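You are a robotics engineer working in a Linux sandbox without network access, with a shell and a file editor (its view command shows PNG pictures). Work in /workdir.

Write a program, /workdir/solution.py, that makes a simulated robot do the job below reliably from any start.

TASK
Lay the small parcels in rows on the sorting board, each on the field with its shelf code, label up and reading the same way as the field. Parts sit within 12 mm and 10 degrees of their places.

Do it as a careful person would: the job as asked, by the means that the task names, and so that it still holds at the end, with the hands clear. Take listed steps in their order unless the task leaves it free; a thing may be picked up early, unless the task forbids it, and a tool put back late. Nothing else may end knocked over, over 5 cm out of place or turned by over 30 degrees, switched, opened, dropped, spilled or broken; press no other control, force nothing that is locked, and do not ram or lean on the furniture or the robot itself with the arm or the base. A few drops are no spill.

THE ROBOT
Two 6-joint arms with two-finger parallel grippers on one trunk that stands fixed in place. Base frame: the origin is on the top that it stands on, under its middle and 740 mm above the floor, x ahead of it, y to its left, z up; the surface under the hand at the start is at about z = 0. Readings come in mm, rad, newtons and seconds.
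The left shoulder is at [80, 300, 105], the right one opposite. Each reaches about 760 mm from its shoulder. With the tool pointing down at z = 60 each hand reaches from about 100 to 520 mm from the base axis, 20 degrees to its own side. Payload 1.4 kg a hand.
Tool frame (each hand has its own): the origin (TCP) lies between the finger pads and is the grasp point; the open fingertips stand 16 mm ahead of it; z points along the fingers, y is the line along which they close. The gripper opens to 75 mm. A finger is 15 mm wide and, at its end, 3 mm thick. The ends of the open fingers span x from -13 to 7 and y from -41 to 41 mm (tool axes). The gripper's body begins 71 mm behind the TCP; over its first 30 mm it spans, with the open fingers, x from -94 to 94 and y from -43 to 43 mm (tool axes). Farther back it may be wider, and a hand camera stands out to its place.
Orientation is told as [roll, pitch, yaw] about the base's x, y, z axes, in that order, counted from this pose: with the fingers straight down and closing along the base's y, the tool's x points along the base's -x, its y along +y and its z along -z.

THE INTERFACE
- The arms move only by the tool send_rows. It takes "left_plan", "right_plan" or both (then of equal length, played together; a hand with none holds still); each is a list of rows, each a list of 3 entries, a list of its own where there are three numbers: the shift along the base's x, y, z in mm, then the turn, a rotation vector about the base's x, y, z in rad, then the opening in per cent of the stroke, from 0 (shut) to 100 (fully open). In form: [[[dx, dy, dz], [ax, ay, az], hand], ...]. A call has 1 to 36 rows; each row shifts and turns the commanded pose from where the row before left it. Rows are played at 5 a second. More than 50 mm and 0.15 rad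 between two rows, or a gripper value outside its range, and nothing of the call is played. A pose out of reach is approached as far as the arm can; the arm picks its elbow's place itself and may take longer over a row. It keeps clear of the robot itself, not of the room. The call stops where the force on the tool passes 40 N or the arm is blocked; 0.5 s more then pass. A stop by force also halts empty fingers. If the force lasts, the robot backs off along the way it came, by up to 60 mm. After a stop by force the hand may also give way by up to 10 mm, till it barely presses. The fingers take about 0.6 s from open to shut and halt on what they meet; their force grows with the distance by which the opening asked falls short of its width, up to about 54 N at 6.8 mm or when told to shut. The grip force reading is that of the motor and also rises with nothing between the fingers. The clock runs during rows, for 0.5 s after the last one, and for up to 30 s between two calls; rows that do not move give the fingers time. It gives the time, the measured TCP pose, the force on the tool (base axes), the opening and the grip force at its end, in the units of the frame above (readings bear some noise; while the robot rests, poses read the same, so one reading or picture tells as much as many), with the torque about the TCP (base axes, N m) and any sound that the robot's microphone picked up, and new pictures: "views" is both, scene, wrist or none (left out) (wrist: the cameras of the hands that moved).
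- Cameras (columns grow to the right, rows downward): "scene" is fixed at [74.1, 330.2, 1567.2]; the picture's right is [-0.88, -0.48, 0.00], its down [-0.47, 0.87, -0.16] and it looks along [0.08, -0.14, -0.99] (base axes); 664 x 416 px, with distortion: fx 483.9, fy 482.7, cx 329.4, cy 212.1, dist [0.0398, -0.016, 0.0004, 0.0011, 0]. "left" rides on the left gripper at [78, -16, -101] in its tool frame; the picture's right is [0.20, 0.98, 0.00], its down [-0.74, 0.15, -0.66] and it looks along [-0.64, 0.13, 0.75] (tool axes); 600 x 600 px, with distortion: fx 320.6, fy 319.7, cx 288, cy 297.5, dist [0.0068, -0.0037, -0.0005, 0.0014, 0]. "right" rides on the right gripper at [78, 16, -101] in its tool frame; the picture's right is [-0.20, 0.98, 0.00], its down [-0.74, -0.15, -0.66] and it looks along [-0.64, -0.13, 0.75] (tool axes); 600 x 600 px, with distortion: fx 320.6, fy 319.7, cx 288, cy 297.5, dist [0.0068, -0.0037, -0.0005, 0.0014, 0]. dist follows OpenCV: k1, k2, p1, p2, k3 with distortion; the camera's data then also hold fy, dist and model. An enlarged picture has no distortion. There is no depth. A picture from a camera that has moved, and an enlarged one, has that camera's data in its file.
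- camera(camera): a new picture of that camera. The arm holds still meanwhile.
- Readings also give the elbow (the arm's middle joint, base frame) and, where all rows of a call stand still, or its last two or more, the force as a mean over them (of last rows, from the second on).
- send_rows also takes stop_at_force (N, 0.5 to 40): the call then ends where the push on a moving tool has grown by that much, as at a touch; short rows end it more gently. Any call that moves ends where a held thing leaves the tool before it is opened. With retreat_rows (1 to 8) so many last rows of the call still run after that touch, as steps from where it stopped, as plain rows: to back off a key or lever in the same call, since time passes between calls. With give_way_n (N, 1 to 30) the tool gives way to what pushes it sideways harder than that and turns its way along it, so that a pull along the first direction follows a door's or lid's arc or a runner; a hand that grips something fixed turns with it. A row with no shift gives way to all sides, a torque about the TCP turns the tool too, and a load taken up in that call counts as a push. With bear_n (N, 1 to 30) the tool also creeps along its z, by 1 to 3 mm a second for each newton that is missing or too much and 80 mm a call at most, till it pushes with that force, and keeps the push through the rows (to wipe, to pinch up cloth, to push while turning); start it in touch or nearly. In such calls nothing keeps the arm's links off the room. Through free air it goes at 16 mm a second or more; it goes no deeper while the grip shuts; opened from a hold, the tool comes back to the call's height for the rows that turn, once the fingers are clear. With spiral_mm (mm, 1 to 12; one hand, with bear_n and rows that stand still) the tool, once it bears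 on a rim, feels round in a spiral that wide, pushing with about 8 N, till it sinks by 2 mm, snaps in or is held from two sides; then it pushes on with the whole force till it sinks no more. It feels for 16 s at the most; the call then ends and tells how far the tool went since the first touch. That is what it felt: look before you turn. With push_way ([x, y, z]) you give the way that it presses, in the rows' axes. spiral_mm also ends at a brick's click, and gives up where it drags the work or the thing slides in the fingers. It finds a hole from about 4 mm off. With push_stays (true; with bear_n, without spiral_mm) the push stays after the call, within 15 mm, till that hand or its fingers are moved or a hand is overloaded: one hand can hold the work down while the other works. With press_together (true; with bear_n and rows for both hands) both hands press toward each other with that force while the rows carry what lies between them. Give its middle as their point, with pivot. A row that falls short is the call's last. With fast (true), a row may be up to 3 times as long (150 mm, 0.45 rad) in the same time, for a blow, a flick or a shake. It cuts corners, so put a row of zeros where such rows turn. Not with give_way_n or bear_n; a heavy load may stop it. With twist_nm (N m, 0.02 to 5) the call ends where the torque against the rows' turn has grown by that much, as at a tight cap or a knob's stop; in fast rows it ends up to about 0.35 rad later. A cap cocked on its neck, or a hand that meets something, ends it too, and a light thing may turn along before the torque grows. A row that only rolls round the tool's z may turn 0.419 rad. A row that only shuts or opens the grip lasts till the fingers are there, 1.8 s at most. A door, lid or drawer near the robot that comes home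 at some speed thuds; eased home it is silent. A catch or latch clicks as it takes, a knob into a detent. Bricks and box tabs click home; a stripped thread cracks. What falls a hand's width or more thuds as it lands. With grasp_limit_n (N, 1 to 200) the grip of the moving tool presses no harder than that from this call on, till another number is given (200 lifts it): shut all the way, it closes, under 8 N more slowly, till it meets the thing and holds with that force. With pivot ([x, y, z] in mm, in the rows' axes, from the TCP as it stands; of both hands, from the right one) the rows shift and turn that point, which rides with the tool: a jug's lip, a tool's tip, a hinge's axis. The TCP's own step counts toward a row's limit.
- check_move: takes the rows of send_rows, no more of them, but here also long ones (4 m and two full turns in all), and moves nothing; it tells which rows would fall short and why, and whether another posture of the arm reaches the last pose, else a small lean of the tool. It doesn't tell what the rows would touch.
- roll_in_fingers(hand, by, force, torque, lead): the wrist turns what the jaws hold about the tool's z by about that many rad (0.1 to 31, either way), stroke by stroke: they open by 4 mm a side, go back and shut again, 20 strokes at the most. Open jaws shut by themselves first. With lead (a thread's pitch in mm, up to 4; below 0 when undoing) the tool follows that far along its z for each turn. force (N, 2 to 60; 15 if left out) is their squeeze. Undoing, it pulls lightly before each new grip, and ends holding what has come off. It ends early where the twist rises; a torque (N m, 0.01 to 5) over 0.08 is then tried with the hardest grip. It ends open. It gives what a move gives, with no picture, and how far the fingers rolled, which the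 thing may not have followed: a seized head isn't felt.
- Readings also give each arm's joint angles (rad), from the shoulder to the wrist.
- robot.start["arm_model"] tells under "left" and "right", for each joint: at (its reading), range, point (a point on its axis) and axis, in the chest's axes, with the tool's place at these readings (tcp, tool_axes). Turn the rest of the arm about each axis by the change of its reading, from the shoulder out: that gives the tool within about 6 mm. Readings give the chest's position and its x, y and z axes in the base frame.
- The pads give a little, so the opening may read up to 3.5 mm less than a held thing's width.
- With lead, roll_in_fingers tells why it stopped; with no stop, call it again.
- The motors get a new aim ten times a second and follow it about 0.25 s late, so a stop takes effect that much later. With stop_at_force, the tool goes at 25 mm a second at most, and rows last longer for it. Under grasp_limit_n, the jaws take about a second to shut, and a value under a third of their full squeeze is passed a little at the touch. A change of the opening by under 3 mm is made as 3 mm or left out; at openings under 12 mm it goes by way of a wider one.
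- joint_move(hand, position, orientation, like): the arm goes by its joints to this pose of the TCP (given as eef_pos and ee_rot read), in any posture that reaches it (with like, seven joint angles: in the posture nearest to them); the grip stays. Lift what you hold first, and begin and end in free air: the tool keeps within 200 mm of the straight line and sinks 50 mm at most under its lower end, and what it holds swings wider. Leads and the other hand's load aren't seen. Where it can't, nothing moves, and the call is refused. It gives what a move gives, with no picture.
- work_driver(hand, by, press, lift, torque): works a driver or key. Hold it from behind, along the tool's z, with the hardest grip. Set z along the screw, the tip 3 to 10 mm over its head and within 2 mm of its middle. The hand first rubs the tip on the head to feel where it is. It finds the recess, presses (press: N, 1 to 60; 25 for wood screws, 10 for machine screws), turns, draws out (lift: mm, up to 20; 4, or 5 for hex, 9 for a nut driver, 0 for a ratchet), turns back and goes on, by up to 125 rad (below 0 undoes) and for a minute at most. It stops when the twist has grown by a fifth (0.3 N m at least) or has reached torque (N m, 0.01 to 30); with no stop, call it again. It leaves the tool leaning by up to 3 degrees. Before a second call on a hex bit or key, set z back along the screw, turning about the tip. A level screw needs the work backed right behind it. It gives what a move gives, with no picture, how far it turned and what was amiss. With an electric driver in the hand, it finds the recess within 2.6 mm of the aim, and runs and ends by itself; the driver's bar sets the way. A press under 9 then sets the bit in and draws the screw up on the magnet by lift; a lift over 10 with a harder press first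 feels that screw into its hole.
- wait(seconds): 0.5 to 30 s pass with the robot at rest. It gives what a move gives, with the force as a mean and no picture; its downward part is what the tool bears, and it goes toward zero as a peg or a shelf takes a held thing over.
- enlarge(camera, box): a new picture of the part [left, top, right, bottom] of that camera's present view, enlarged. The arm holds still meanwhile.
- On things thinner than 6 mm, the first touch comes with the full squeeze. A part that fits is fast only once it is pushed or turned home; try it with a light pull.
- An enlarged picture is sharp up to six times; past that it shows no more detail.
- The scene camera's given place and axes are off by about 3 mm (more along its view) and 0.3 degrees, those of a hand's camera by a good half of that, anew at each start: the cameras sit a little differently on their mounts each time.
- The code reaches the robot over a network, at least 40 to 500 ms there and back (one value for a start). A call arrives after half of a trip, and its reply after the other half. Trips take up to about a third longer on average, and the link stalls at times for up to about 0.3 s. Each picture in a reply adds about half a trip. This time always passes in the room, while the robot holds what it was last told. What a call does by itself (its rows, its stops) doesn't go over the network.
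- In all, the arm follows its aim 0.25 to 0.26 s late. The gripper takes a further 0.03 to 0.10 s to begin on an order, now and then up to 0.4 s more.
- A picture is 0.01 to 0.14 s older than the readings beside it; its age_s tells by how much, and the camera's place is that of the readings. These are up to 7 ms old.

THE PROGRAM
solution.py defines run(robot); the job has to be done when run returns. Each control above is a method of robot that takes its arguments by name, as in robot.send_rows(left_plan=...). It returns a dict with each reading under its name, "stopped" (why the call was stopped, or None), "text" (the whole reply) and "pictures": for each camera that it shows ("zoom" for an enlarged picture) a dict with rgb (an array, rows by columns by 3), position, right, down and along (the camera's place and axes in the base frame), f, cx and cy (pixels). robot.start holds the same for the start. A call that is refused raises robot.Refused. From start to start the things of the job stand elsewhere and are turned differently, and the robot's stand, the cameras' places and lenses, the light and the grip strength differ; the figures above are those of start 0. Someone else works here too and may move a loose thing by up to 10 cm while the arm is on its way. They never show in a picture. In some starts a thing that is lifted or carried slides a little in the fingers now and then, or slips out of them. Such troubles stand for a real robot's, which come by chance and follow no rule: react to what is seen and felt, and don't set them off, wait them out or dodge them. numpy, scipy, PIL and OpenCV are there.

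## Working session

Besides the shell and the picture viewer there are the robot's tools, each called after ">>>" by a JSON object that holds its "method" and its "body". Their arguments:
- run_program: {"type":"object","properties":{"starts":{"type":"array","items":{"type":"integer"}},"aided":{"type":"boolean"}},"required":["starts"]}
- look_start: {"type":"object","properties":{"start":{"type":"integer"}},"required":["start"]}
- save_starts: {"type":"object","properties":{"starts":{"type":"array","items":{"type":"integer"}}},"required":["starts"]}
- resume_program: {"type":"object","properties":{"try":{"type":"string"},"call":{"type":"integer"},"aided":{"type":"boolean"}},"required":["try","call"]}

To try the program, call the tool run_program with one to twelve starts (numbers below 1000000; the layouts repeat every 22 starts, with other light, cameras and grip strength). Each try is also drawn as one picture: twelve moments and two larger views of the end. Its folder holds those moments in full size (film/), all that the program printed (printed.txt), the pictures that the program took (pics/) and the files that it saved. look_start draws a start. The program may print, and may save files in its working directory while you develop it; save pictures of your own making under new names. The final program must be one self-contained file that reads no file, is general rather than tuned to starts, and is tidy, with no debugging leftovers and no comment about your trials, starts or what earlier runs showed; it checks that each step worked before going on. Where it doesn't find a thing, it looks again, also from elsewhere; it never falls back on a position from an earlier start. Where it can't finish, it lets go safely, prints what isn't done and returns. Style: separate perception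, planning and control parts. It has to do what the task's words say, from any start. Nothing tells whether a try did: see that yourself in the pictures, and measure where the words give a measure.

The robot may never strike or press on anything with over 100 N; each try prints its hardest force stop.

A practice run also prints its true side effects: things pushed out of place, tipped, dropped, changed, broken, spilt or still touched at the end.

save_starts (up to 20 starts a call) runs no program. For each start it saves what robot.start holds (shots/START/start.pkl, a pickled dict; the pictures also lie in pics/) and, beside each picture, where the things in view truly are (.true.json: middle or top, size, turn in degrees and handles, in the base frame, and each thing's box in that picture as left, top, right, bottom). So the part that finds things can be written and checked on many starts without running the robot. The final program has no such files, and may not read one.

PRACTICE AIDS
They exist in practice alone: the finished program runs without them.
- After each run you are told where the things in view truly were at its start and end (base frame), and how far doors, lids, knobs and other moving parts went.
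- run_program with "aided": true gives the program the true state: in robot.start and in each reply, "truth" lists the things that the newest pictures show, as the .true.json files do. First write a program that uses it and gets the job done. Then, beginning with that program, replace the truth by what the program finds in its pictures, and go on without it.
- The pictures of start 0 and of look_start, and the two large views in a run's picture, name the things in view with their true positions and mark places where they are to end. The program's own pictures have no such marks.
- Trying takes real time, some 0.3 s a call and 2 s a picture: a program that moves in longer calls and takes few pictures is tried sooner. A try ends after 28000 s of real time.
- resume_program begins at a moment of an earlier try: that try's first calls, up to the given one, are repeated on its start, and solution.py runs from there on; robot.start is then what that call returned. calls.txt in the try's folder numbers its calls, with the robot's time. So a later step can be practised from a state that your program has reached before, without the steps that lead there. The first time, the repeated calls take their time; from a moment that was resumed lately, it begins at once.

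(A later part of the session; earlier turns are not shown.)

View /workdir/runs/002_start1/pics/000_scene.png

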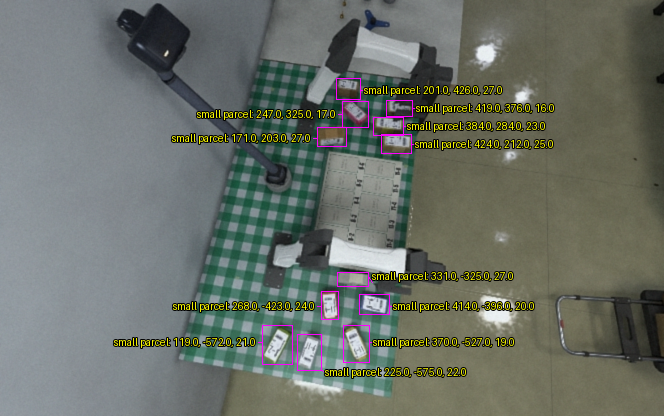

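```bash
cd /workdir; mkdir -p tmp; python3 -c "
import cv2, numpy as np
for b in range(2):
  for k in range(2):
    ims=[cv2.imread(f'shots/{i}/pics/000_scene.png') for i in range(b*10+k*5,b*10+k*5+5)]
    print([i.shape for i in ims])
ims=[cv2.imread(f'shots/{i}/pics/000_scene.png') for i in range(20)]
ims=[cv2.resize(i,(664,416)) for i in ims]
for b in range(0,20,6):
    s=ims[b:b+6]
    while len(s)<6: s.append(np.zeros_like(ims[0]))
    cv2.imwrite(f'tmp/scenes_{b}.png',np.vstack([np.hstack(s[0:2]),np.hstack(s[2:4]),np.hstack(s[4:6])]))
"
python3 -c "
import json
for i in range(20):
    t=json.load(open(f'shots/{i}/pics/000_scene.true.json'))
    print('start',i,len(t['things']), open(f'shots/{i}/pics/000_scene.json').read()[:60])
    for x in t['things']:
        print('   ',x['name'],x.get('centre'),x.get('size'),x.get('yaw'),x.get('tilt'),x.get('foot_top_z'), {k:v for k,v in x.items() if k not in ('name','centre','size','yaw','tilt','foot_top_z','box')})
"
```

```text
[(416, 664, 3), (416, 664, 3), (416, 664, 3), (416, 664, 3), (416, 664, 3)]
[(416, 664, 3), (416, 664, 3), (416, 664, 3), (416, 664, 3), (416, 664, 3)]
[(416, 664, 3), (416, 664, 3), (416, 664, 3), (416, 664, 3), (416, 664, 3)]
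[(416, 664, 3), (416, 664, 3), (416, 664, 3), (416, 664, 3), (416, 664, 3)]
start 0 12 {"position": [74.1, 330.2, 1567.2], "right": [-0.8778, -0.47
    small parcel [418.0, 399.0, 25.0] [52.0, 108.0, 50.0] -62.0 0 [0.0, 50.0] {}
    small parcel [217.0, -368.0, 21.0] [50.0, 104.0, 42.0] 7.0 0 [0.0, 42.0] {}
    small parcel [426.0, 589.0, 27.0] [46.0, 88.0, 54.0] 100.0 0 [0.0, 54.0] {}
    small parcel [352.0, -149.0, 27.0] [54.0, 100.0, 36.0] -180.0 90 [0.0, 54.0] {}
    small parcel [395.0, 488.0, 23.0] [48.0, 110.0, 46.0] -87.0 0 [0.0, 46.0] {}
    small parcel [436.0, -230.0, 20.0] [52.0, 92.0, 40.0] 88.0 0 [0.0, 40.0] {}
    small parcel [174.0, 495.0, 17.0] [48.0, 98.0, 33.0] -82.0 0 [0.0, 33.0] {}
    small parcel [261.0, 386.0, 27.0] [54.0, 106.0, 45.0] 0.0 90 [0.0, 54.0] {}
    small parcel [356.0, -363.0, 19.0] [46.0, 102.0, 38.0] 129.0 0 [0.0, 38.0] {}
    small parcel [118.0, -107.0, 24.0] [50.0, 86.0, 48.0] -69.0 0 [0.0, 48.0] {}
    small parcel [216.0, 611.0, 16.0] [52.0, 96.0, 31.0] -144.0 0 [0.0, 31.0] {}
    small parcel [202.0, -235.0, 22.0] [47.0, 94.0, 43.0] -116.0 0 [0.0, 43.0] {}
start 1 12 {"position": [264.9, -414.3, 1150.9], "right": [0.987, 0.160
    small parcel [424.0, 212.0, 25.0] [52.0, 108.0, 50.0] 93.0 0 [0.0, 50.0] {}
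    small parcel [119.0, -572.0, 21.0] [50.0, 104.0, 42.0] 162.0 0 [0.0, 42.0] {}
    small parcel [201.0, 426.0, 27.0] [46.0, 88.0, 54.0] 89.0 0 [0.0, 54.0] {}
    small parcel [331.0, -325.0, 27.0] [54.0, 100.0, 36.0] -83.0 90 [0.0, 54.0] {}
    small parcel [384.0, 284.0, 23.0] [48.0, 110.0, 46.0] -88.0 0 [0.0, 46.0] {}
    small parcel [414.0, -396.0, 20.0] [52.0, 92.0, 40.0] 88.0 0 [0.0, 40.0] {}
    small parcel [247.0, 325.0, 17.0] [48.0, 98.0, 33.0] 52.0 0 [0.0, 33.0] {}
    small parcel [171.0, 203.0, 27.0] [54.0, 106.0, 45.0] 63.0 90 [0.0, 54.0] {}
    small parcel [370.0, -527.0, 19.0] [46.0, 102.0, 38.0] -147.0 0 [0.0, 38.0] {}
    small parcel [268.0, -423.0, 24.0] [50.0, 86.0, 48.0] -165.0 0 [0.0, 48.0] {}
    small parcel [419.0, 376.0, 16.0] [52.0, 96.0, 31.0] -82.0 0 [0.0, 31.0] {}
    small parcel [225.0, -575.0, 22.0] [47.0, 94.0, 43.0] -10.0 0 [0.0, 43.0] {}
start 2 13 {"position": [404.4, -359.9, 1236.2], "right": [0.8091, 0.58
    small parcel [388.0, 89.0, 25.0] [52.0, 108.0, 50.0] 105.0 0 [0.0, 50.0] {}
    small parcel [70.0, -497.0, 21.0] [50.0, 104.0, 42.0] 151.0 0 [0.0, 42.0] {}
    small parcel [214.0, 305.0, 27.0] [46.0, 88.0, 54.0] 93.0 0 [0.0, 54.0] {}
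    small parcel [429.0, -457.0, 27.0] [54.0, 100.0, 36.0] -76.0 90 [0.0, 54.0] {}
    small parcel [373.0, 177.0, 23.0] [48.0, 110.0, 46.0] -100.0 0 [0.0, 46.0] {}
    small parcel [323.0, -471.0, 20.0] [52.0, 92.0, 40.0] -162.0 0 [0.0, 40.0] {}
    small parcel [180.0, 205.0, 17.0] [48.0, 98.0, 33.0] 68.0 0 [0.0, 33.0] {}
    small parcel [216.0, 93.0, 27.0] [54.0, 106.0, 45.0] 83.0 90 [0.0, 54.0] {}
    small parcel [439.0, -675.0, 19.0] [46.0, 102.0, 38.0] -153.0 0 [0.0, 38.0] {}
    small parcel [198.0, -486.0, 24.0] [50.0, 86.0, 48.0] 164.0 0 [0.0, 48.0] {}
    small parcel [339.0, 330.0, 16.0] [52.0, 96.0, 31.0] 118.0 0 [0.0, 31.0] {}
    small parcel [264.0, -701.0, 22.0] [47.0, 94.0, 43.0] 104.0 0 [0.0, 43.0] {}
    star plate [275.0, 695.0, 11.0] [130.0, 116.0, 21.0] 90.0 0 [0.0, 21.0] {}
start 3 13 {"position": [334.1, 319.9, 1230.2], "right": [-0.9665, 0.25
    small parcel [374.0, 405.0, 25.0] [52.0, 108.0, 50.0] -88.0 0 [0.0, 50.0] {}
    small parcel [152.0, -291.0, 21.0] [50.0, 104.0, 42.0] -9.0 0 [0.0, 42.0] {}
    small parcel [193.0, 592.0, 27.0] [46.0, 88.0, 54.0] 147.0 0 [0.0, 54.0] {}
    small parcel [273.0, -161.0, 27.0] [54.0, 100.0, 36.0] -180.0 90 [0.0, 54.0] {}
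    small parcel [428.0, 480.0, 23.0] [48.0, 110.0, 46.0] -82.0 0 [0.0, 46.0] {}
    small parcel [388.0, -404.0, 20.0] [52.0, 92.0, 40.0] 104.0 0 [0.0, 40.0] {}
    small parcel [288.0, 484.0, 17.0] [48.0, 98.0, 33.0] 90.0 0 [0.0, 33.0] {}
    small parcel [238.0, 398.0, 27.0] [54.0, 106.0, 45.0] 0.0 90 [0.0, 54.0] {}
    small parcel [405.0, -283.0, 19.0] [46.0, 102.0, 38.0] -65.0 0 [0.0, 38.0] {}
    small parcel [114.0, -87.0, 24.0] [50.0, 86.0, 48.0] 176.0 0 [0.0, 48.0] {}
    small parcel [370.0, 607.0, 16.0] [52.0, 96.0, 31.0] -48.0 0 [0.0, 31.0] {}
    small parcel [270.0, -317.0, 22.0] [47.0, 94.0, 43.0] 7.0 0 [0.0, 43.0] {}
    star plate [275.0, 995.0, 11.0] [130.0, 116.0, 21.0] 90.0 0 [0.0, 21.0] {}
start 4 12 {"position": [160.7, -396.7, 1275.3], "right": [0.9996, 0.02
    small parcel [365.0, 106.0, 25.0] [52.0, 108.0, 50.0] -88.0 0 [0.0, 50.0] {}
    small parcel [285.0, -643.0, 21.0] [50.0, 104.0, 42.0] 118.0 0 [0.0, 42.0] {}
    small parcel [234.0, 312.0, 27.0] [46.0, 88.0, 54.0] -18.0 0 [0.0, 54.0] {}
    small parcel [366.0, -416.0, 27.0] [54.0, 100.0, 36.0] -63.0 90 [0.0, 54.0] {}
    small parcel [368.0, 215.0, 23.0] [48.0, 110.0, 46.0] -88.0 0 [0.0, 46.0] {}
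    small parcel [359.0, -515.0, 20.0] [52.0, 92.0, 40.0] 78.0 0 [0.0, 40.0] {}
    small parcel [68.0, 128.0, 17.0] [48.0, 98.0, 33.0] 76.0 0 [0.0, 33.0] {}
    small parcel [192.0, 96.0, 27.0] [54.0, 106.0, 45.0] 85.0 90 [0.0, 54.0] {}
    small parcel [412.0, -682.0, 19.0] [46.0, 102.0, 38.0] -147.0 0 [0.0, 38.0] {}
    small parcel [238.0, -515.0, 24.0] [50.0, 86.0, 48.0] 156.0 0 [0.0, 48.0] {}
    small parcel [380.0, 345.0, 16.0] [52.0, 96.0, 31.0] -133.0 0 [0.0, 31.0] {}
    small parcel [127.0, -532.0, 22.0] [47.0, 94.0, 43.0] 50.0 0 [0.0, 43.0] {}
start 5 12 {"position": [312.2, 297.6, 1263.4], "right": [-0.7778, 0.62
    small parcel [408.0, 561.0, 25.0] [52.0, 108.0, 50.0] 107.0 0 [0.0, 50.0] {}
    small parcel [198.0, -169.0, 21.0] [50.0, 104.0, 42.0] 33.0 0 [0.0, 42.0] {}
    small parcel [339.0, 766.0, 27.0] [46.0, 88.0, 54.0] -68.0 0 [0.0, 54.0] {}
    small parcel [428.0, -61.0, 27.0] [54.0, 100.0, 36.0] -122.0 90 [0.0, 54.0] {}
    small parcel [189.0, 748.0, 23.0] [48.0, 110.0, 46.0] 103.0 0 [0.0, 46.0] {}
    small parcel [202.0, -303.0, 20.0] [52.0, 92.0, 40.0] -119.0 0 [0.0, 40.0] {}
    small parcel [72.0, 531.0, 17.0] [48.0, 98.0, 33.0] -11.0 0 [0.0, 33.0] {}
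    small parcel [250.0, 485.0, 27.0] [54.0, 106.0, 45.0] -146.0 90 [0.0, 54.0] {}
    small parcel [416.0, -174.0, 19.0] [46.0, 102.0, 38.0] -62.0 0 [0.0, 38.0] {}
    small parcel [218.0, -44.0, 24.0] [50.0, 86.0, 48.0] -75.0 0 [0.0, 48.0] {}
    small parcel [445.0, 689.0, 16.0] [52.0, 96.0, 31.0] 4.0 0 [0.0, 31.0] {}
    small parcel [381.0, -286.0, 22.0] [47.0, 94.0, 43.0] 36.0 0 [0.0, 43.0] {}
start 6 13 {"position": [433.4, -386.5, 1218.2], "right": [0.8354, 0.54
    small parcel [381.0, 118.0, 25.0] [52.0, 108.0, 50.0] -89.0 0 [0.0, 50.0] {}
    small parcel [253.0, -608.0, 21.0] [50.0, 104.0, 42.0] 90.0 0 [0.0, 42.0] {}
    small parcel [181.0, 321.0, 27.0] [46.0, 88.0, 54.0] -13.0 0 [0.0, 54.0] {}
    small parcel [400.0, -438.0, 27.0] [54.0, 100.0, 36.0] -180.0 90 [0.0, 54.0] {}
    small parcel [347.0, 201.0, 23.0] [48.0, 110.0, 46.0] -86.0 0 [0.0, 46.0] {}
    small parcel [415.0, -534.0, 20.0] [52.0, 92.0, 40.0] 98.0 0 [0.0, 40.0] {}
    small parcel [46.0, 143.0, 17.0] [48.0, 98.0, 33.0] -107.0 0 [0.0, 33.0] {}
    small parcel [187.0, 82.0, 27.0] [54.0, 106.0, 45.0] 55.0 90 [0.0, 54.0] {}
    small parcel [418.0, -648.0, 19.0] [46.0, 102.0, 38.0] -163.0 0 [0.0, 38.0] {}
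    small parcel [259.0, -431.0, 24.0] [50.0, 86.0, 48.0] -74.0 0 [0.0, 48.0] {}
    small parcel [341.0, 327.0, 16.0] [52.0, 96.0, 31.0] -23.0 0 [0.0, 31.0] {}
    small parcel [191.0, -521.0, 22.0] [47.0, 94.0, 43.0] 104.0 0 [0.0, 43.0] {}
    star plate [275.0, 695.0, 11.0] [130.0, 116.0, 21.0] 90.0 0 [0.0, 21.0] {}
start 7 13 {"position": [391.2, -488.2, 1217.0], "right": [0.9103, 0.41
    small parcel [426.0, 111.0, 25.0] [52.0, 108.0, 50.0] 94.0 0 [0.0, 50.0] {}
    small parcel [308.0, -613.0, 21.0] [50.0, 104.0, 42.0] 77.0 0 [0.0, 42.0] {}
    small parcel [269.0, 308.0, 27.0] [46.0, 88.0, 54.0] 60.0 0 [0.0, 54.0] {}
    small parcel [376.0, -426.0, 27.0] [54.0, 100.0, 36.0] -69.0 90 [0.0, 54.0] {}
    small parcel [396.0, 233.0, 23.0] [48.0, 110.0, 46.0] -87.0 0 [0.0, 46.0] {}
    small parcel [411.0, -525.0, 20.0] [52.0, 92.0, 40.0] 86.0 0 [0.0, 40.0] {}
    small parcel [172.0, 219.0, 17.0] [48.0, 98.0, 33.0] 94.0 0 [0.0, 33.0] {}
    small parcel [185.0, 109.0, 27.0] [54.0, 106.0, 45.0] 49.0 90 [0.0, 54.0] {}
    small parcel [439.0, -676.0, 19.0] [46.0, 102.0, 38.0] -150.0 0 [0.0, 38.0] {}
    small parcel [272.0, -478.0, 24.0] [50.0, 86.0, 48.0] 179.0 0 [0.0, 48.0] {}
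    small parcel [405.0, 341.0, 16.0] [52.0, 96.0, 31.0] -128.0 0 [0.0, 31.0] {}
    small parcel [69.0, -509.0, 22.0] [47.0, 94.0, 43.0] 132.0 0 [0.0, 43.0] {}
    star plate [275.0, 695.0, 11.0] [130.0, 116.0, 21.0] 90.0 0 [0.0, 21.0] {}
start 8 12 {"position": [346.5, 478.6, 1533.6], "right": [-0.9329, 0.36
    small parcel [404.0, 385.0, 25.0] [52.0, 108.0, 50.0] 89.0 0 [0.0, 50.0] {}
    small parcel [251.0, -371.0, 21.0] [50.0, 104.0, 42.0] -42.0 0 [0.0, 42.0] {}
    small parcel [208.0, 533.0, 27.0] [46.0, 88.0, 54.0] -64.0 0 [0.0, 54.0] {}
    small parcel [410.0, -121.0, 27.0] [54.0, 100.0, 36.0] -123.0 90 [0.0, 54.0] {}
    small parcel [358.0, 479.0, 23.0] [48.0, 110.0, 46.0] -110.0 0 [0.0, 46.0] {}
    small parcel [278.0, -238.0, 20.0] [52.0, 92.0, 40.0] 87.0 0 [0.0, 40.0] {}
    small parcel [316.0, 680.0, 17.0] [48.0, 98.0, 33.0] -84.0 0 [0.0, 33.0] {}
    small parcel [188.0, 396.0, 27.0] [54.0, 106.0, 45.0] 0.0 90 [0.0, 54.0] {}
    small parcel [413.0, -315.0, 19.0] [46.0, 102.0, 38.0] -133.0 0 [0.0, 38.0] {}
    small parcel [271.0, -143.0, 24.0] [50.0, 86.0, 48.0] -91.0 0 [0.0, 48.0] {}
    small parcel [420.0, 568.0, 16.0] [52.0, 96.0, 31.0] -88.0 0 [0.0, 31.0] {}
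    small parcel [102.0, -90.0, 22.0] [47.0, 94.0, 43.0] -148.0 0 [0.0, 43.0] {}
start 9 12 {"position": [417.0, 188.7, 1184.4], "right": [-0.4785, 0.87
    small parcel [400.0, 303.0, 25.0] [52.0, 108.0, 50.0] -83.0 0 [0.0, 50.0] {}
    small parcel [193.0, -441.0, 21.0] [50.0, 104.0, 42.0] 7.0 0 [0.0, 42.0] {}
    small parcel [183.0, 537.0, 27.0] [46.0, 88.0, 54.0] -6.0 0 [0.0, 54.0] {}
    small parcel [292.0, -233.0, 27.0] [54.0, 100.0, 36.0] 94.0 90 [0.0, 54.0] {}
    small parcel [419.0, 421.0, 23.0] [48.0, 110.0, 46.0] -61.0 0 [0.0, 46.0] {}
    small parcel [415.0, -299.0, 20.0] [52.0, 92.0, 40.0] -172.0 0 [0.0, 40.0] {}
    small parcel [264.0, 405.0, 17.0] [48.0, 98.0, 33.0] -115.0 0 [0.0, 33.0] {}
    small parcel [225.0, 312.0, 27.0] [54.0, 106.0, 45.0] 76.0 90 [0.0, 54.0] {}
    small parcel [368.0, -415.0, 19.0] [46.0, 102.0, 38.0] -119.0 0 [0.0, 38.0] {}
    small parcel [176.0, -230.0, 24.0] [50.0, 86.0, 48.0] -81.0 0 [0.0, 48.0] {}
    small parcel [340.0, 544.0, 16.0] [52.0, 96.0, 31.0] 5.0 0 [0.0, 31.0] {}
    small parcel [234.0, -317.0, 22.0] [47.0, 94.0, 43.0] 110.0 0 [0.0, 43.0] {}
start 10 13 {"position": [679.9, -91.8, 1528.0], "right": [-0.1833, 0.98
    small parcel [415.0, 107.0, 25.0] [52.0, 108.0, 50.0] -77.0 0 [0.0, 50.0] {}
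    small parcel [203.0, -607.0, 21.0] [50.0, 104.0, 42.0] 87.0 0 [0.0, 42.0] {}
    small parcel [356.0, 306.0, 27.0] [46.0, 88.0, 54.0] -33.0 0 [0.0, 54.0] {}
    small parcel [376.0, -438.0, 27.0] [54.0, 100.0, 36.0] -86.0 90 [0.0, 54.0] {}
    small parcel [425.0, 197.0, 23.0] [48.0, 110.0, 46.0] -98.0 0 [0.0, 46.0] {}
    small parcel [396.0, -547.0, 20.0] [52.0, 92.0, 40.0] 92.0 0 [0.0, 40.0] {}
    small parcel [213.0, 205.0, 17.0] [48.0, 98.0, 33.0] 78.0 0 [0.0, 33.0] {}
    small parcel [156.0, 103.0, 27.0] [54.0, 106.0, 45.0] 0.0 90 [0.0, 54.0] {}
    small parcel [434.0, -669.0, 19.0] [46.0, 102.0, 38.0] -5.0 0 [0.0, 38.0] {}
    small parcel [258.0, -434.0, 24.0] [50.0, 86.0, 48.0] -96.0 0 [0.0, 48.0] {}
    small parcel [254.0, 323.0, 16.0] [52.0, 96.0, 31.0] 21.0 0 [0.0, 31.0] {}
    small parcel [145.0, -496.0, 22.0] [47.0, 94.0, 43.0] 84.0 0 [0.0, 43.0] {}
    star plate [275.0, 695.0, 11.0] [130.0, 116.0, 21.0] 90.0 0 [0.0, 21.0] {}
start 11 13 {"position": [446.2, -363.2, 1269.7], "right": [0.7487, 0.66
    small parcel [395.0, 107.0, 25.0] [52.0, 108.0, 50.0] 110.0 0 [0.0, 50.0] {}
    small parcel [289.0, -716.0, 21.0] [50.0, 104.0, 42.0] 88.0 0 [0.0, 42.0] {}
    small parcel [184.0, 221.0, 27.0] [46.0, 88.0, 54.0] -178.0 0 [0.0, 54.0] {}
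    small parcel [357.0, -436.0, 27.0] [54.0, 100.0, 36.0] -104.0 90 [0.0, 54.0] {}
    small parcel [384.0, 239.0, 23.0] [48.0, 110.0, 46.0] -59.0 0 [0.0, 46.0] {}
    small parcel [346.0, -572.0, 20.0] [52.0, 92.0, 40.0] -97.0 0 [0.0, 40.0] {}
    small parcel [208.0, 348.0, 17.0] [48.0, 98.0, 33.0] -42.0 0 [0.0, 33.0] {}
    small parcel [121.0, 81.0, 27.0] [54.0, 106.0, 45.0] 42.0 90 [0.0, 54.0] {}
    small parcel [427.0, -694.0, 19.0] [46.0, 102.0, 38.0] 139.0 0 [0.0, 38.0] {}
    small parcel [184.0, -439.0, 24.0] [50.0, 86.0, 48.0] -95.0 0 [0.0, 48.0] {}
    small parcel [389.0, 348.0, 16.0] [52.0, 96.0, 31.0] -74.0 0 [0.0, 31.0] {}
    small parcel [223.0, -552.0, 22.0] [47.0, 94.0, 43.0] -145.0 0 [0.0, 43.0] {}
    star plate [275.0, 695.0, 11.0] [130.0, 116.0, 21.0] 90.0 0 [0.0, 21.0] {}
start 12 12 {"position": [304.1, 260.6, 1249.0], "right": [-0.8047, 0.59
    small parcel [422.0, 533.0, 25.0] [52.0, 108.0, 50.0] -25.0 0 [0.0, 50.0] {}
    small parcel [202.0, -275.0, 21.0] [50.0, 104.0, 42.0] -151.0 0 [0.0, 42.0] {}
    small parcel [139.0, 629.0, 27.0] [46.0, 88.0, 54.0] 25.0 0 [0.0, 54.0] {}
    small parcel [425.0, -44.0, 27.0] [54.0, 100.0, 36.0] -81.0 90 [0.0, 54.0] {}
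    small parcel [343.0, 725.0, 23.0] [48.0, 110.0, 46.0] -7.0 0 [0.0, 46.0] {}
    small parcel [293.0, -136.0, 20.0] [52.0, 92.0, 40.0] 82.0 0 [0.0, 40.0] {}
    small parcel [312.0, 546.0, 17.0] [48.0, 98.0, 33.0] -154.0 0 [0.0, 33.0] {}
    small parcel [136.0, 477.0, 27.0] [54.0, 106.0, 45.0] 86.0 90 [0.0, 54.0] {}
    small parcel [277.0, -58.0, 19.0] [46.0, 102.0, 38.0] 88.0 0 [0.0, 38.0] {}
    small parcel [112.0, -8.0, 24.0] [50.0, 86.0, 48.0] -88.0 0 [0.0, 48.0] {}
    small parcel [444.0, 763.0, 16.0] [52.0, 96.0, 31.0] -77.0 0 [0.0, 31.0] {}
    small parcel [155.0, -137.0, 22.0] [47.0, 94.0, 43.0] -117.0 0 [0.0, 43.0] {}
start 13 13 {"position": [388.0, -463.0, 1230.5], "right": [0.8527, 0.52
    small parcel [422.0, 106.0, 25.0] [52.0, 108.0, 50.0] 84.0 0 [0.0, 50.0] {}
    small parcel [265.0, -630.0, 21.0] [50.0, 104.0, 42.0] 100.0 0 [0.0, 42.0] {}
    small parcel [211.0, 311.0, 27.0] [46.0, 88.0, 54.0] 170.0 0 [0.0, 54.0] {}
    small parcel [275.0, -440.0, 27.0] [54.0, 100.0, 36.0] -135.0 90 [0.0, 54.0] {}
    small parcel [330.0, 358.0, 23.0] [48.0, 110.0, 46.0] -69.0 0 [0.0, 46.0] {}
    small parcel [428.0, -519.0, 20.0] [52.0, 92.0, 40.0] 100.0 0 [0.0, 40.0] {}
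    small parcel [141.0, 133.0, 17.0] [48.0, 98.0, 33.0] 140.0 0 [0.0, 33.0] {}
    small parcel [265.0, 100.0, 27.0] [54.0, 106.0, 45.0] 66.0 90 [0.0, 54.0] {}
    small parcel [396.0, -599.0, 19.0] [46.0, 102.0, 38.0] 93.0 0 [0.0, 38.0] {}
    small parcel [94.0, -471.0, 24.0] [50.0, 86.0, 48.0] 115.0 0 [0.0, 48.0] {}
    small parcel [393.0, 229.0, 16.0] [52.0, 96.0, 31.0] -53.0 0 [0.0, 31.0] {}
    small parcel [386.0, -707.0, 22.0] [47.0, 94.0, 43.0] 137.0 0 [0.0, 43.0] {}
    star plate [275.0, 695.0, 11.0] [130.0, 116.0, 21.0] 90.0 0 [0.0, 21.0] {}
start 14 12 {"position": [152.5, 228.7, 1223.2], "right": [-0.8704, -0.4
    small parcel [381.0, 397.0, 25.0] [52.0, 108.0, 50.0] 96.0 0 [0.0, 50.0] {}
    small parcel [200.0, -278.0, 21.0] [50.0, 104.0, 42.0] -119.0 0 [0.0, 42.0] {}
    small parcel [66.0, 618.0, 27.0] [46.0, 88.0, 54.0] -80.0 0 [0.0, 54.0] {}
    small parcel [278.0, -114.0, 27.0] [54.0, 100.0, 36.0] -40.0 90 [0.0, 54.0] {}
    small parcel [393.0, 511.0, 23.0] [48.0, 110.0, 46.0] -110.0 0 [0.0, 46.0] {}
    small parcel [414.0, -177.0, 20.0] [52.0, 92.0, 40.0] -35.0 0 [0.0, 40.0] {}
    small parcel [151.0, 476.0, 17.0] [48.0, 98.0, 33.0] -123.0 0 [0.0, 33.0] {}
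    small parcel [227.0, 381.0, 27.0] [54.0, 106.0, 45.0] 0.0 90 [0.0, 54.0] {}
    small parcel [373.0, -387.0, 19.0] [46.0, 102.0, 38.0] -95.0 0 [0.0, 38.0] {}
    small parcel [231.0, -186.0, 24.0] [50.0, 86.0, 48.0] -91.0 0 [0.0, 48.0] {}
    small parcel [384.0, 615.0, 16.0] [52.0, 96.0, 31.0] -116.0 0 [0.0, 31.0] {}
    small parcel [248.0, -417.0, 22.0] [47.0, 94.0, 43.0] -85.0 0 [0.0, 43.0] {}
start 15 12 {"position": [-68.5, 468.1, 1522.5], "right": [-0.7599, -0.6
    small parcel [415.0, 309.0, 25.0] [52.0, 108.0, 50.0] 97.0 0 [0.0, 50.0] {}
    small parcel [426.0, -508.0, 21.0] [50.0, 104.0, 42.0] -7.0 0 [0.0, 42.0] {}
    small parcel [205.0, 532.0, 27.0] [46.0, 88.0, 54.0] -34.0 0 [0.0, 54.0] {}
    small parcel [379.0, -228.0, 27.0] [54.0, 100.0, 36.0] -83.0 90 [0.0, 54.0] {}
    small parcel [375.0, 393.0, 23.0] [48.0, 110.0, 46.0] -103.0 0 [0.0, 46.0] {}
    small parcel [247.0, -333.0, 20.0] [52.0, 92.0, 40.0] -103.0 0 [0.0, 40.0] {}
    small parcel [208.0, 371.0, 17.0] [48.0, 98.0, 33.0] 68.0 0 [0.0, 33.0] {}
    small parcel [178.0, 281.0, 27.0] [54.0, 106.0, 45.0] 0.0 90 [0.0, 54.0] {}
    small parcel [306.0, -452.0, 19.0] [46.0, 102.0, 38.0] 123.0 0 [0.0, 38.0] {}
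    small parcel [441.0, -324.0, 24.0] [50.0, 86.0, 48.0] 0.0 0 [0.0, 48.0] {}
    small parcel [365.0, 533.0, 16.0] [52.0, 96.0, 31.0] -92.0 0 [0.0, 31.0] {}
    small parcel [197.0, -488.0, 22.0] [47.0, 94.0, 43.0] -180.0 0 [0.0, 43.0] {}
start 16 12 {"position": [199.0, -452.6, 1529.6], "right": [0.9997, 0.02
    small parcel [414.0, 206.0, 25.0] [52.0, 108.0, 50.0] 110.0 0 [0.0, 50.0] {}
    small parcel [232.0, -563.0, 21.0] [50.0, 104.0, 42.0] 149.0 0 [0.0, 42.0] {}
    small parcel [240.0, 425.0, 27.0] [46.0, 88.0, 54.0] 92.0 0 [0.0, 54.0] {}
    small parcel [341.0, -319.0, 27.0] [54.0, 100.0, 36.0] -180.0 90 [0.0, 54.0] {}
    small parcel [405.0, 300.0, 23.0] [48.0, 110.0, 46.0] 98.0 0 [0.0, 46.0] {}
    small parcel [394.0, -422.0, 20.0] [52.0, 92.0, 40.0] -79.0 0 [0.0, 40.0] {}
    small parcel [273.0, 333.0, 17.0] [48.0, 98.0, 33.0] 108.0 0 [0.0, 33.0] {}
    small parcel [200.0, 204.0, 27.0] [54.0, 106.0, 45.0] 97.0 90 [0.0, 54.0] {}
    small parcel [369.0, -535.0, 19.0] [46.0, 102.0, 38.0] -154.0 0 [0.0, 38.0] {}
    small parcel [207.0, -356.0, 24.0] [50.0, 86.0, 48.0] -88.0 0 [0.0, 48.0] {}
    small parcel [425.0, 435.0, 16.0] [52.0, 96.0, 31.0] -48.0 0 [0.0, 31.0] {}
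    small parcel [219.0, -442.0, 22.0] [47.0, 94.0, 43.0] 74.0 0 [0.0, 43.0] {}
start 17 13 {"position": [465.3, -323.7, 1232.8], "right": [0.6304, 0.77
    small parcel [373.0, 88.0, 25.0] [52.0, 108.0, 50.0] 102.0 0 [0.0, 50.0] {}
    small parcel [183.0, -631.0, 21.0] [50.0, 104.0, 42.0] -47.0 0 [0.0, 42.0] {}
    small parcel [152.0, 321.0, 27.0] [46.0, 88.0, 54.0] -172.0 0 [0.0, 54.0] {}
    small parcel [407.0, -424.0, 27.0] [54.0, 100.0, 36.0] -88.0 90 [0.0, 54.0] {}
    small parcel [397.0, 222.0, 23.0] [48.0, 110.0, 46.0] 9.0 0 [0.0, 46.0] {}
    small parcel [402.0, -536.0, 20.0] [52.0, 92.0, 40.0] 101.0 0 [0.0, 40.0] {}
    small parcel [205.0, 183.0, 17.0] [48.0, 98.0, 33.0] -78.0 0 [0.0, 33.0] {}
    small parcel [144.0, 89.0, 27.0] [54.0, 106.0, 45.0] 76.0 90 [0.0, 54.0] {}
    small parcel [419.0, -665.0, 19.0] [46.0, 102.0, 38.0] 41.0 0 [0.0, 38.0] {}
    small parcel [149.0, -429.0, 24.0] [50.0, 86.0, 48.0] -153.0 0 [0.0, 48.0] {}
    small parcel [370.0, 361.0, 16.0] [52.0, 96.0, 31.0] -110.0 0 [0.0, 31.0] {}
    small parcel [261.0, -471.0, 22.0] [47.0, 94.0, 43.0] 77.0 0 [0.0, 43.0] {}
    star plate [275.0, 695.0, 11.0] [130.0, 116.0, 21.0] 90.0 0 [0.0, 21.0] {}
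start 18 12 {"position": [335.1, -528.5, 1163.9], "right": [0.9392, 0.34
    small parcel [372.0, 134.0, 25.0] [52.0, 108.0, 50.0] 95.0 0 [0.0, 50.0] {}
    small parcel [178.0, -559.0, 21.0] [50.0, 104.0, 42.0] 106.0 0 [0.0, 42.0] {}
    small parcel [167.0, 334.0, 27.0] [46.0, 88.0, 54.0] -78.0 0 [0.0, 54.0] {}
    small parcel [407.0, -413.0, 27.0] [54.0, 100.0, 36.0] -180.0 90 [0.0, 54.0] {}
    small parcel [406.0, 241.0, 23.0] [48.0, 110.0, 46.0] -128.0 0 [0.0, 46.0] {}
    small parcel [320.0, -535.0, 20.0] [52.0, 92.0, 40.0] -34.0 0 [0.0, 40.0] {}
    small parcel [269.0, 292.0, 17.0] [48.0, 98.0, 33.0] 160.0 0 [0.0, 33.0] {}
    small parcel [190.0, 149.0, 27.0] [54.0, 106.0, 45.0] -42.0 90 [0.0, 54.0] {}
    small parcel [294.0, -408.0, 19.0] [46.0, 102.0, 38.0] 2.0 0 [0.0, 38.0] {}
    small parcel [204.0, -427.0, 24.0] [50.0, 86.0, 48.0] 20.0 0 [0.0, 48.0] {}
    small parcel [401.0, 367.0, 16.0] [52.0, 96.0, 31.0] 128.0 0 [0.0, 31.0] {}
    small parcel [359.0, -654.0, 22.0] [47.0, 94.0, 43.0] -114.0 0 [0.0, 43.0] {}
start 19 13 {"position": [490.2, 174.4, 1201.6], "right": [-0.0117, 0.99
    small parcel [372.0, 455.0, 25.0] [52.0, 108.0, 50.0] 98.0 0 [0.0, 50.0] {}
    small parcel [262.0, -369.0, 21.0] [50.0, 104.0, 42.0] 151.0 0 [0.0, 42.0] {}
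    small parcel [430.0, 620.0, 27.0] [46.0, 88.0, 54.0] -100.0 0 [0.0, 54.0] {}
    small parcel [315.0, -138.0, 27.0] [54.0, 100.0, 36.0] -86.0 90 [0.0, 54.0] {}
    small parcel [305.0, 562.0, 23.0] [48.0, 110.0, 46.0] 94.0 0 [0.0, 46.0] {}
    small parcel [402.0, -268.0, 20.0] [52.0, 92.0, 40.0] 94.0 0 [0.0, 40.0] {}
    small parcel [118.0, 668.0, 17.0] [48.0, 98.0, 33.0] 94.0 0 [0.0, 33.0] {}
    small parcel [199.0, 396.0, 27.0] [54.0, 106.0, 45.0] 90.0 90 [0.0, 54.0] {}
    small parcel [401.0, -358.0, 19.0] [46.0, 102.0, 38.0] -100.0 0 [0.0, 38.0] {}
    small parcel [142.0, -146.0, 24.0] [50.0, 86.0, 48.0] -110.0 0 [0.0, 48.0] {}
    small parcel [170.0, 512.0, 16.0] [52.0, 96.0, 31.0] -107.0 0 [0.0, 31.0] {}
    small parcel [266.0, -259.0, 22.0] [47.0, 94.0, 43.0] -95.0 0 [0.0, 43.0] {}
    star plate [275.0, 995.0, 11.0] [130.0, 116.0, 21.0] 90.0 0 [0.0, 21.0] {}
```

View /workdir/tmp/scenes_0.png

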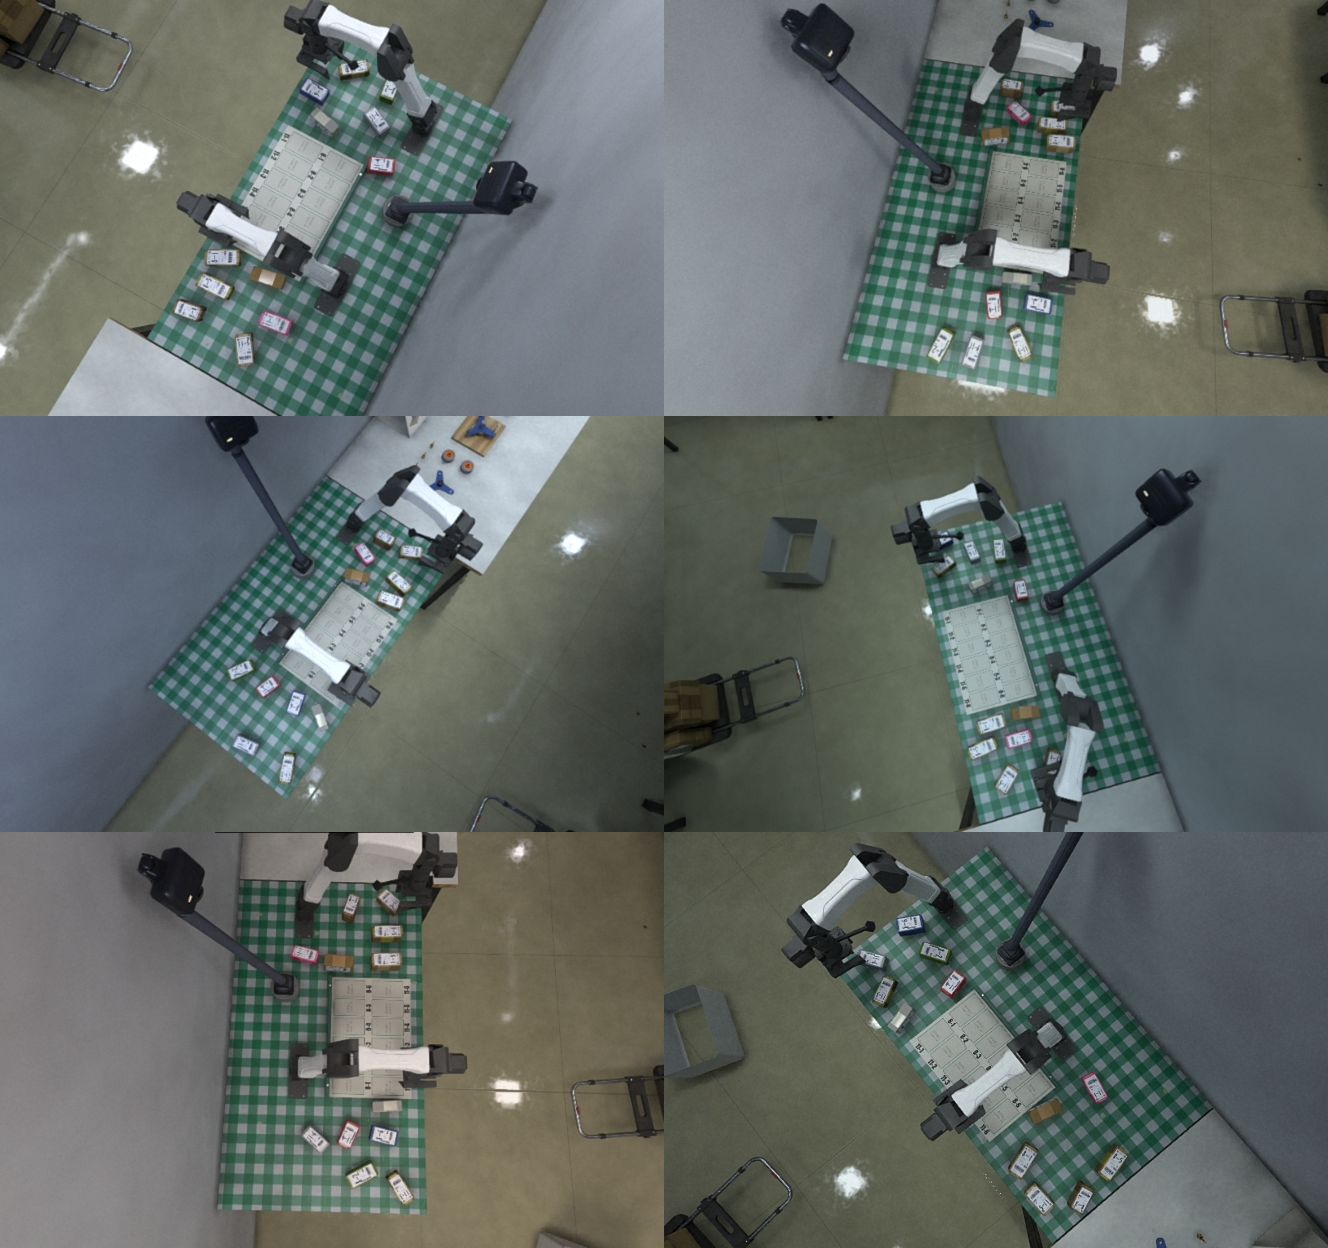

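View /workdir/tmp/scenes_6.png

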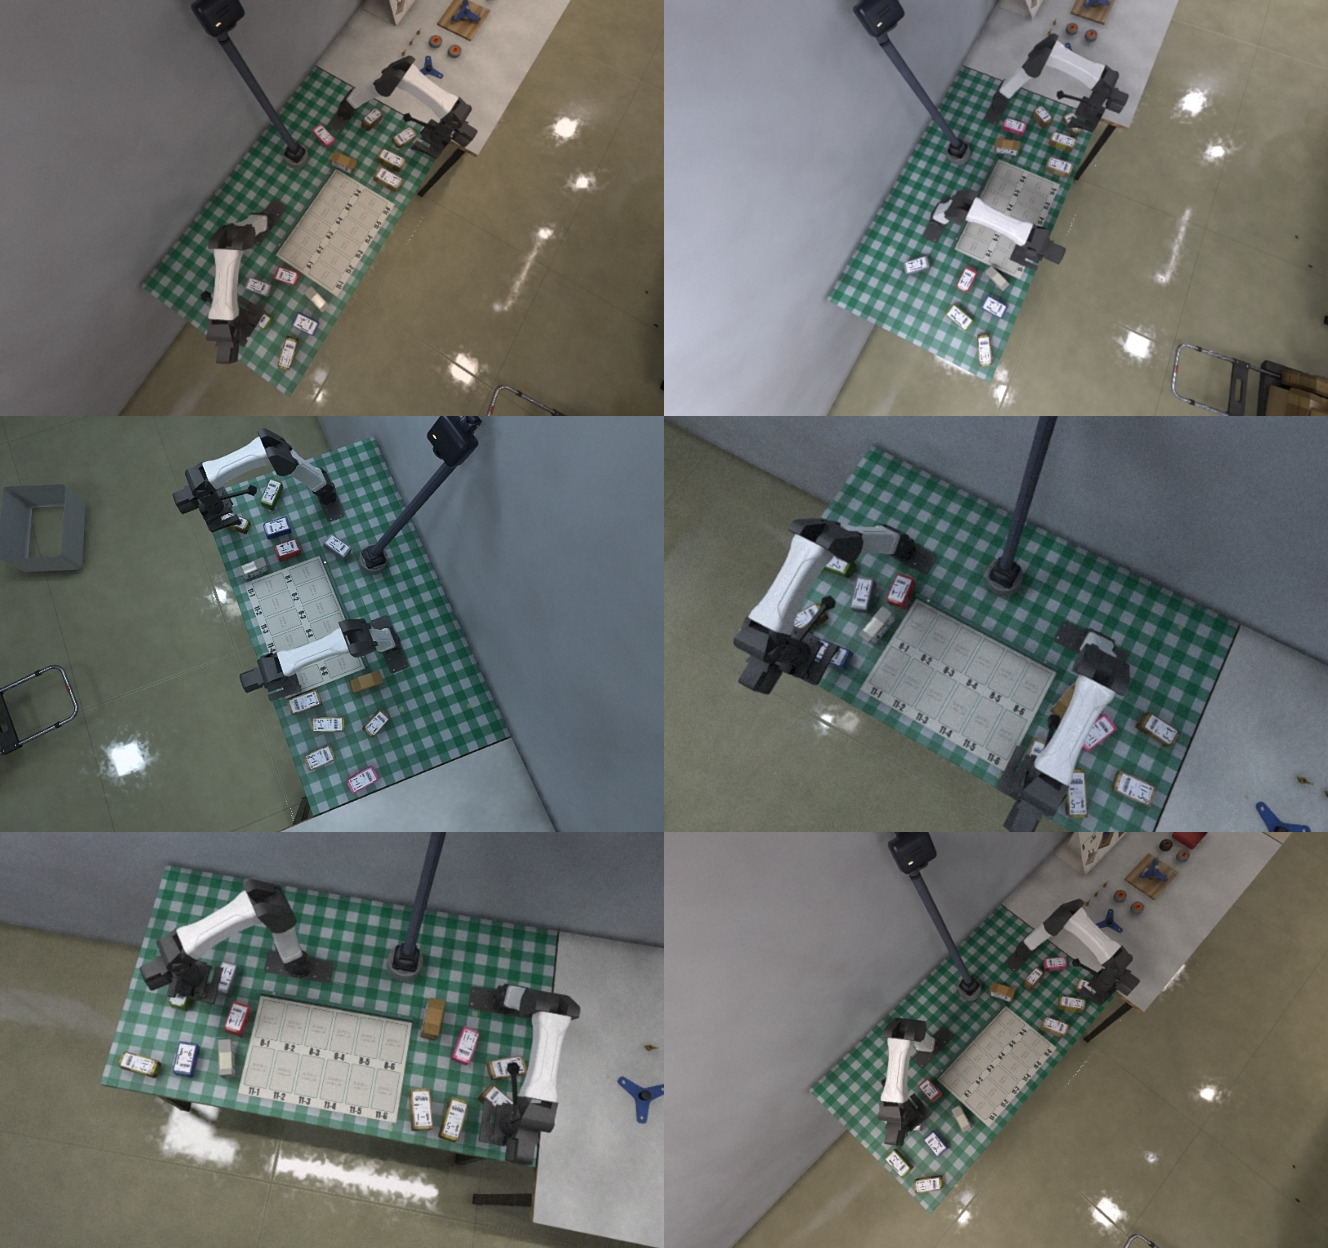

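View /workdir/tmp/scenes_12.png

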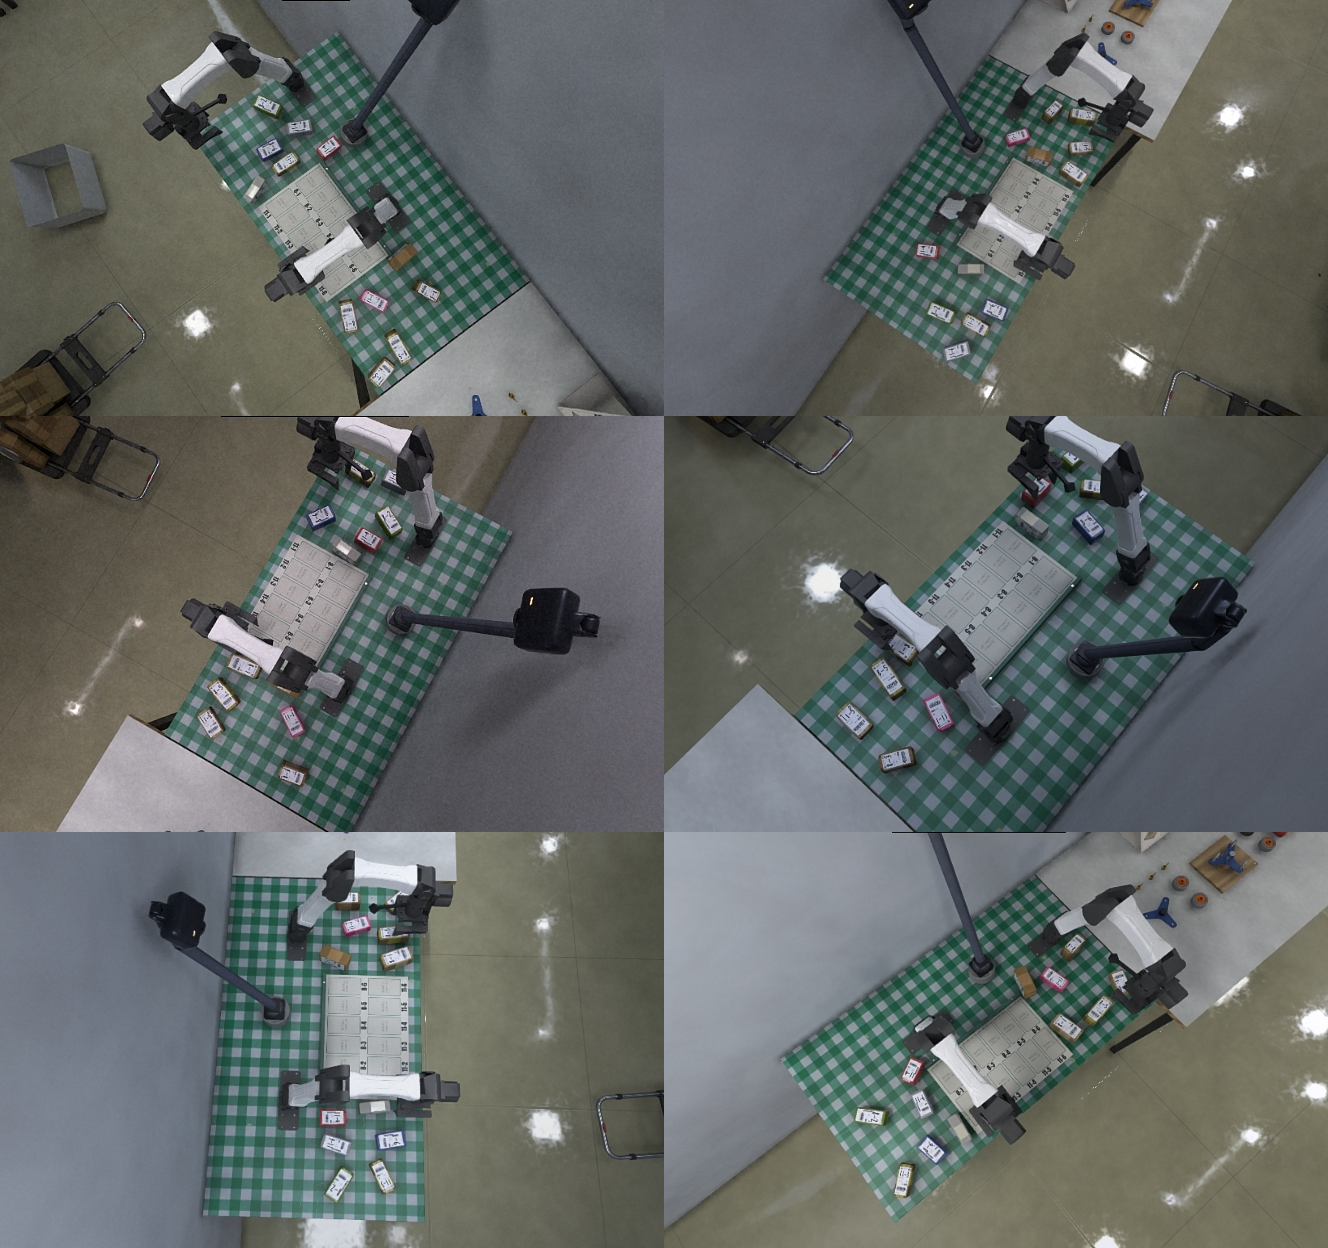

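```bash
cd /workdir; cat > solution.py <<'EOF'
import numpy as np, pickle
def run(robot):
    print({k:v for k,v in robot.start.items() if k not in('pictures','text','arm_model')})
    print(dir(robot))
    out=[]
    for box in ([220,110,390,280],[290,50,410,190],[160,230,310,380],[290,100,350,145],[240,255,300,300],[330,140,400,200]):
        r=robot.enlarge(camera='scene',box=box)
        p=r['pictures']['zoom']
        print(r['text'])
        print({k:(v if k!='rgb' else v.shape) for k,v in p.items()})
        out.append(r)
    pickle.dump(out,open('out.pkl','wb'))
EOF
```

```text
(no output)
```

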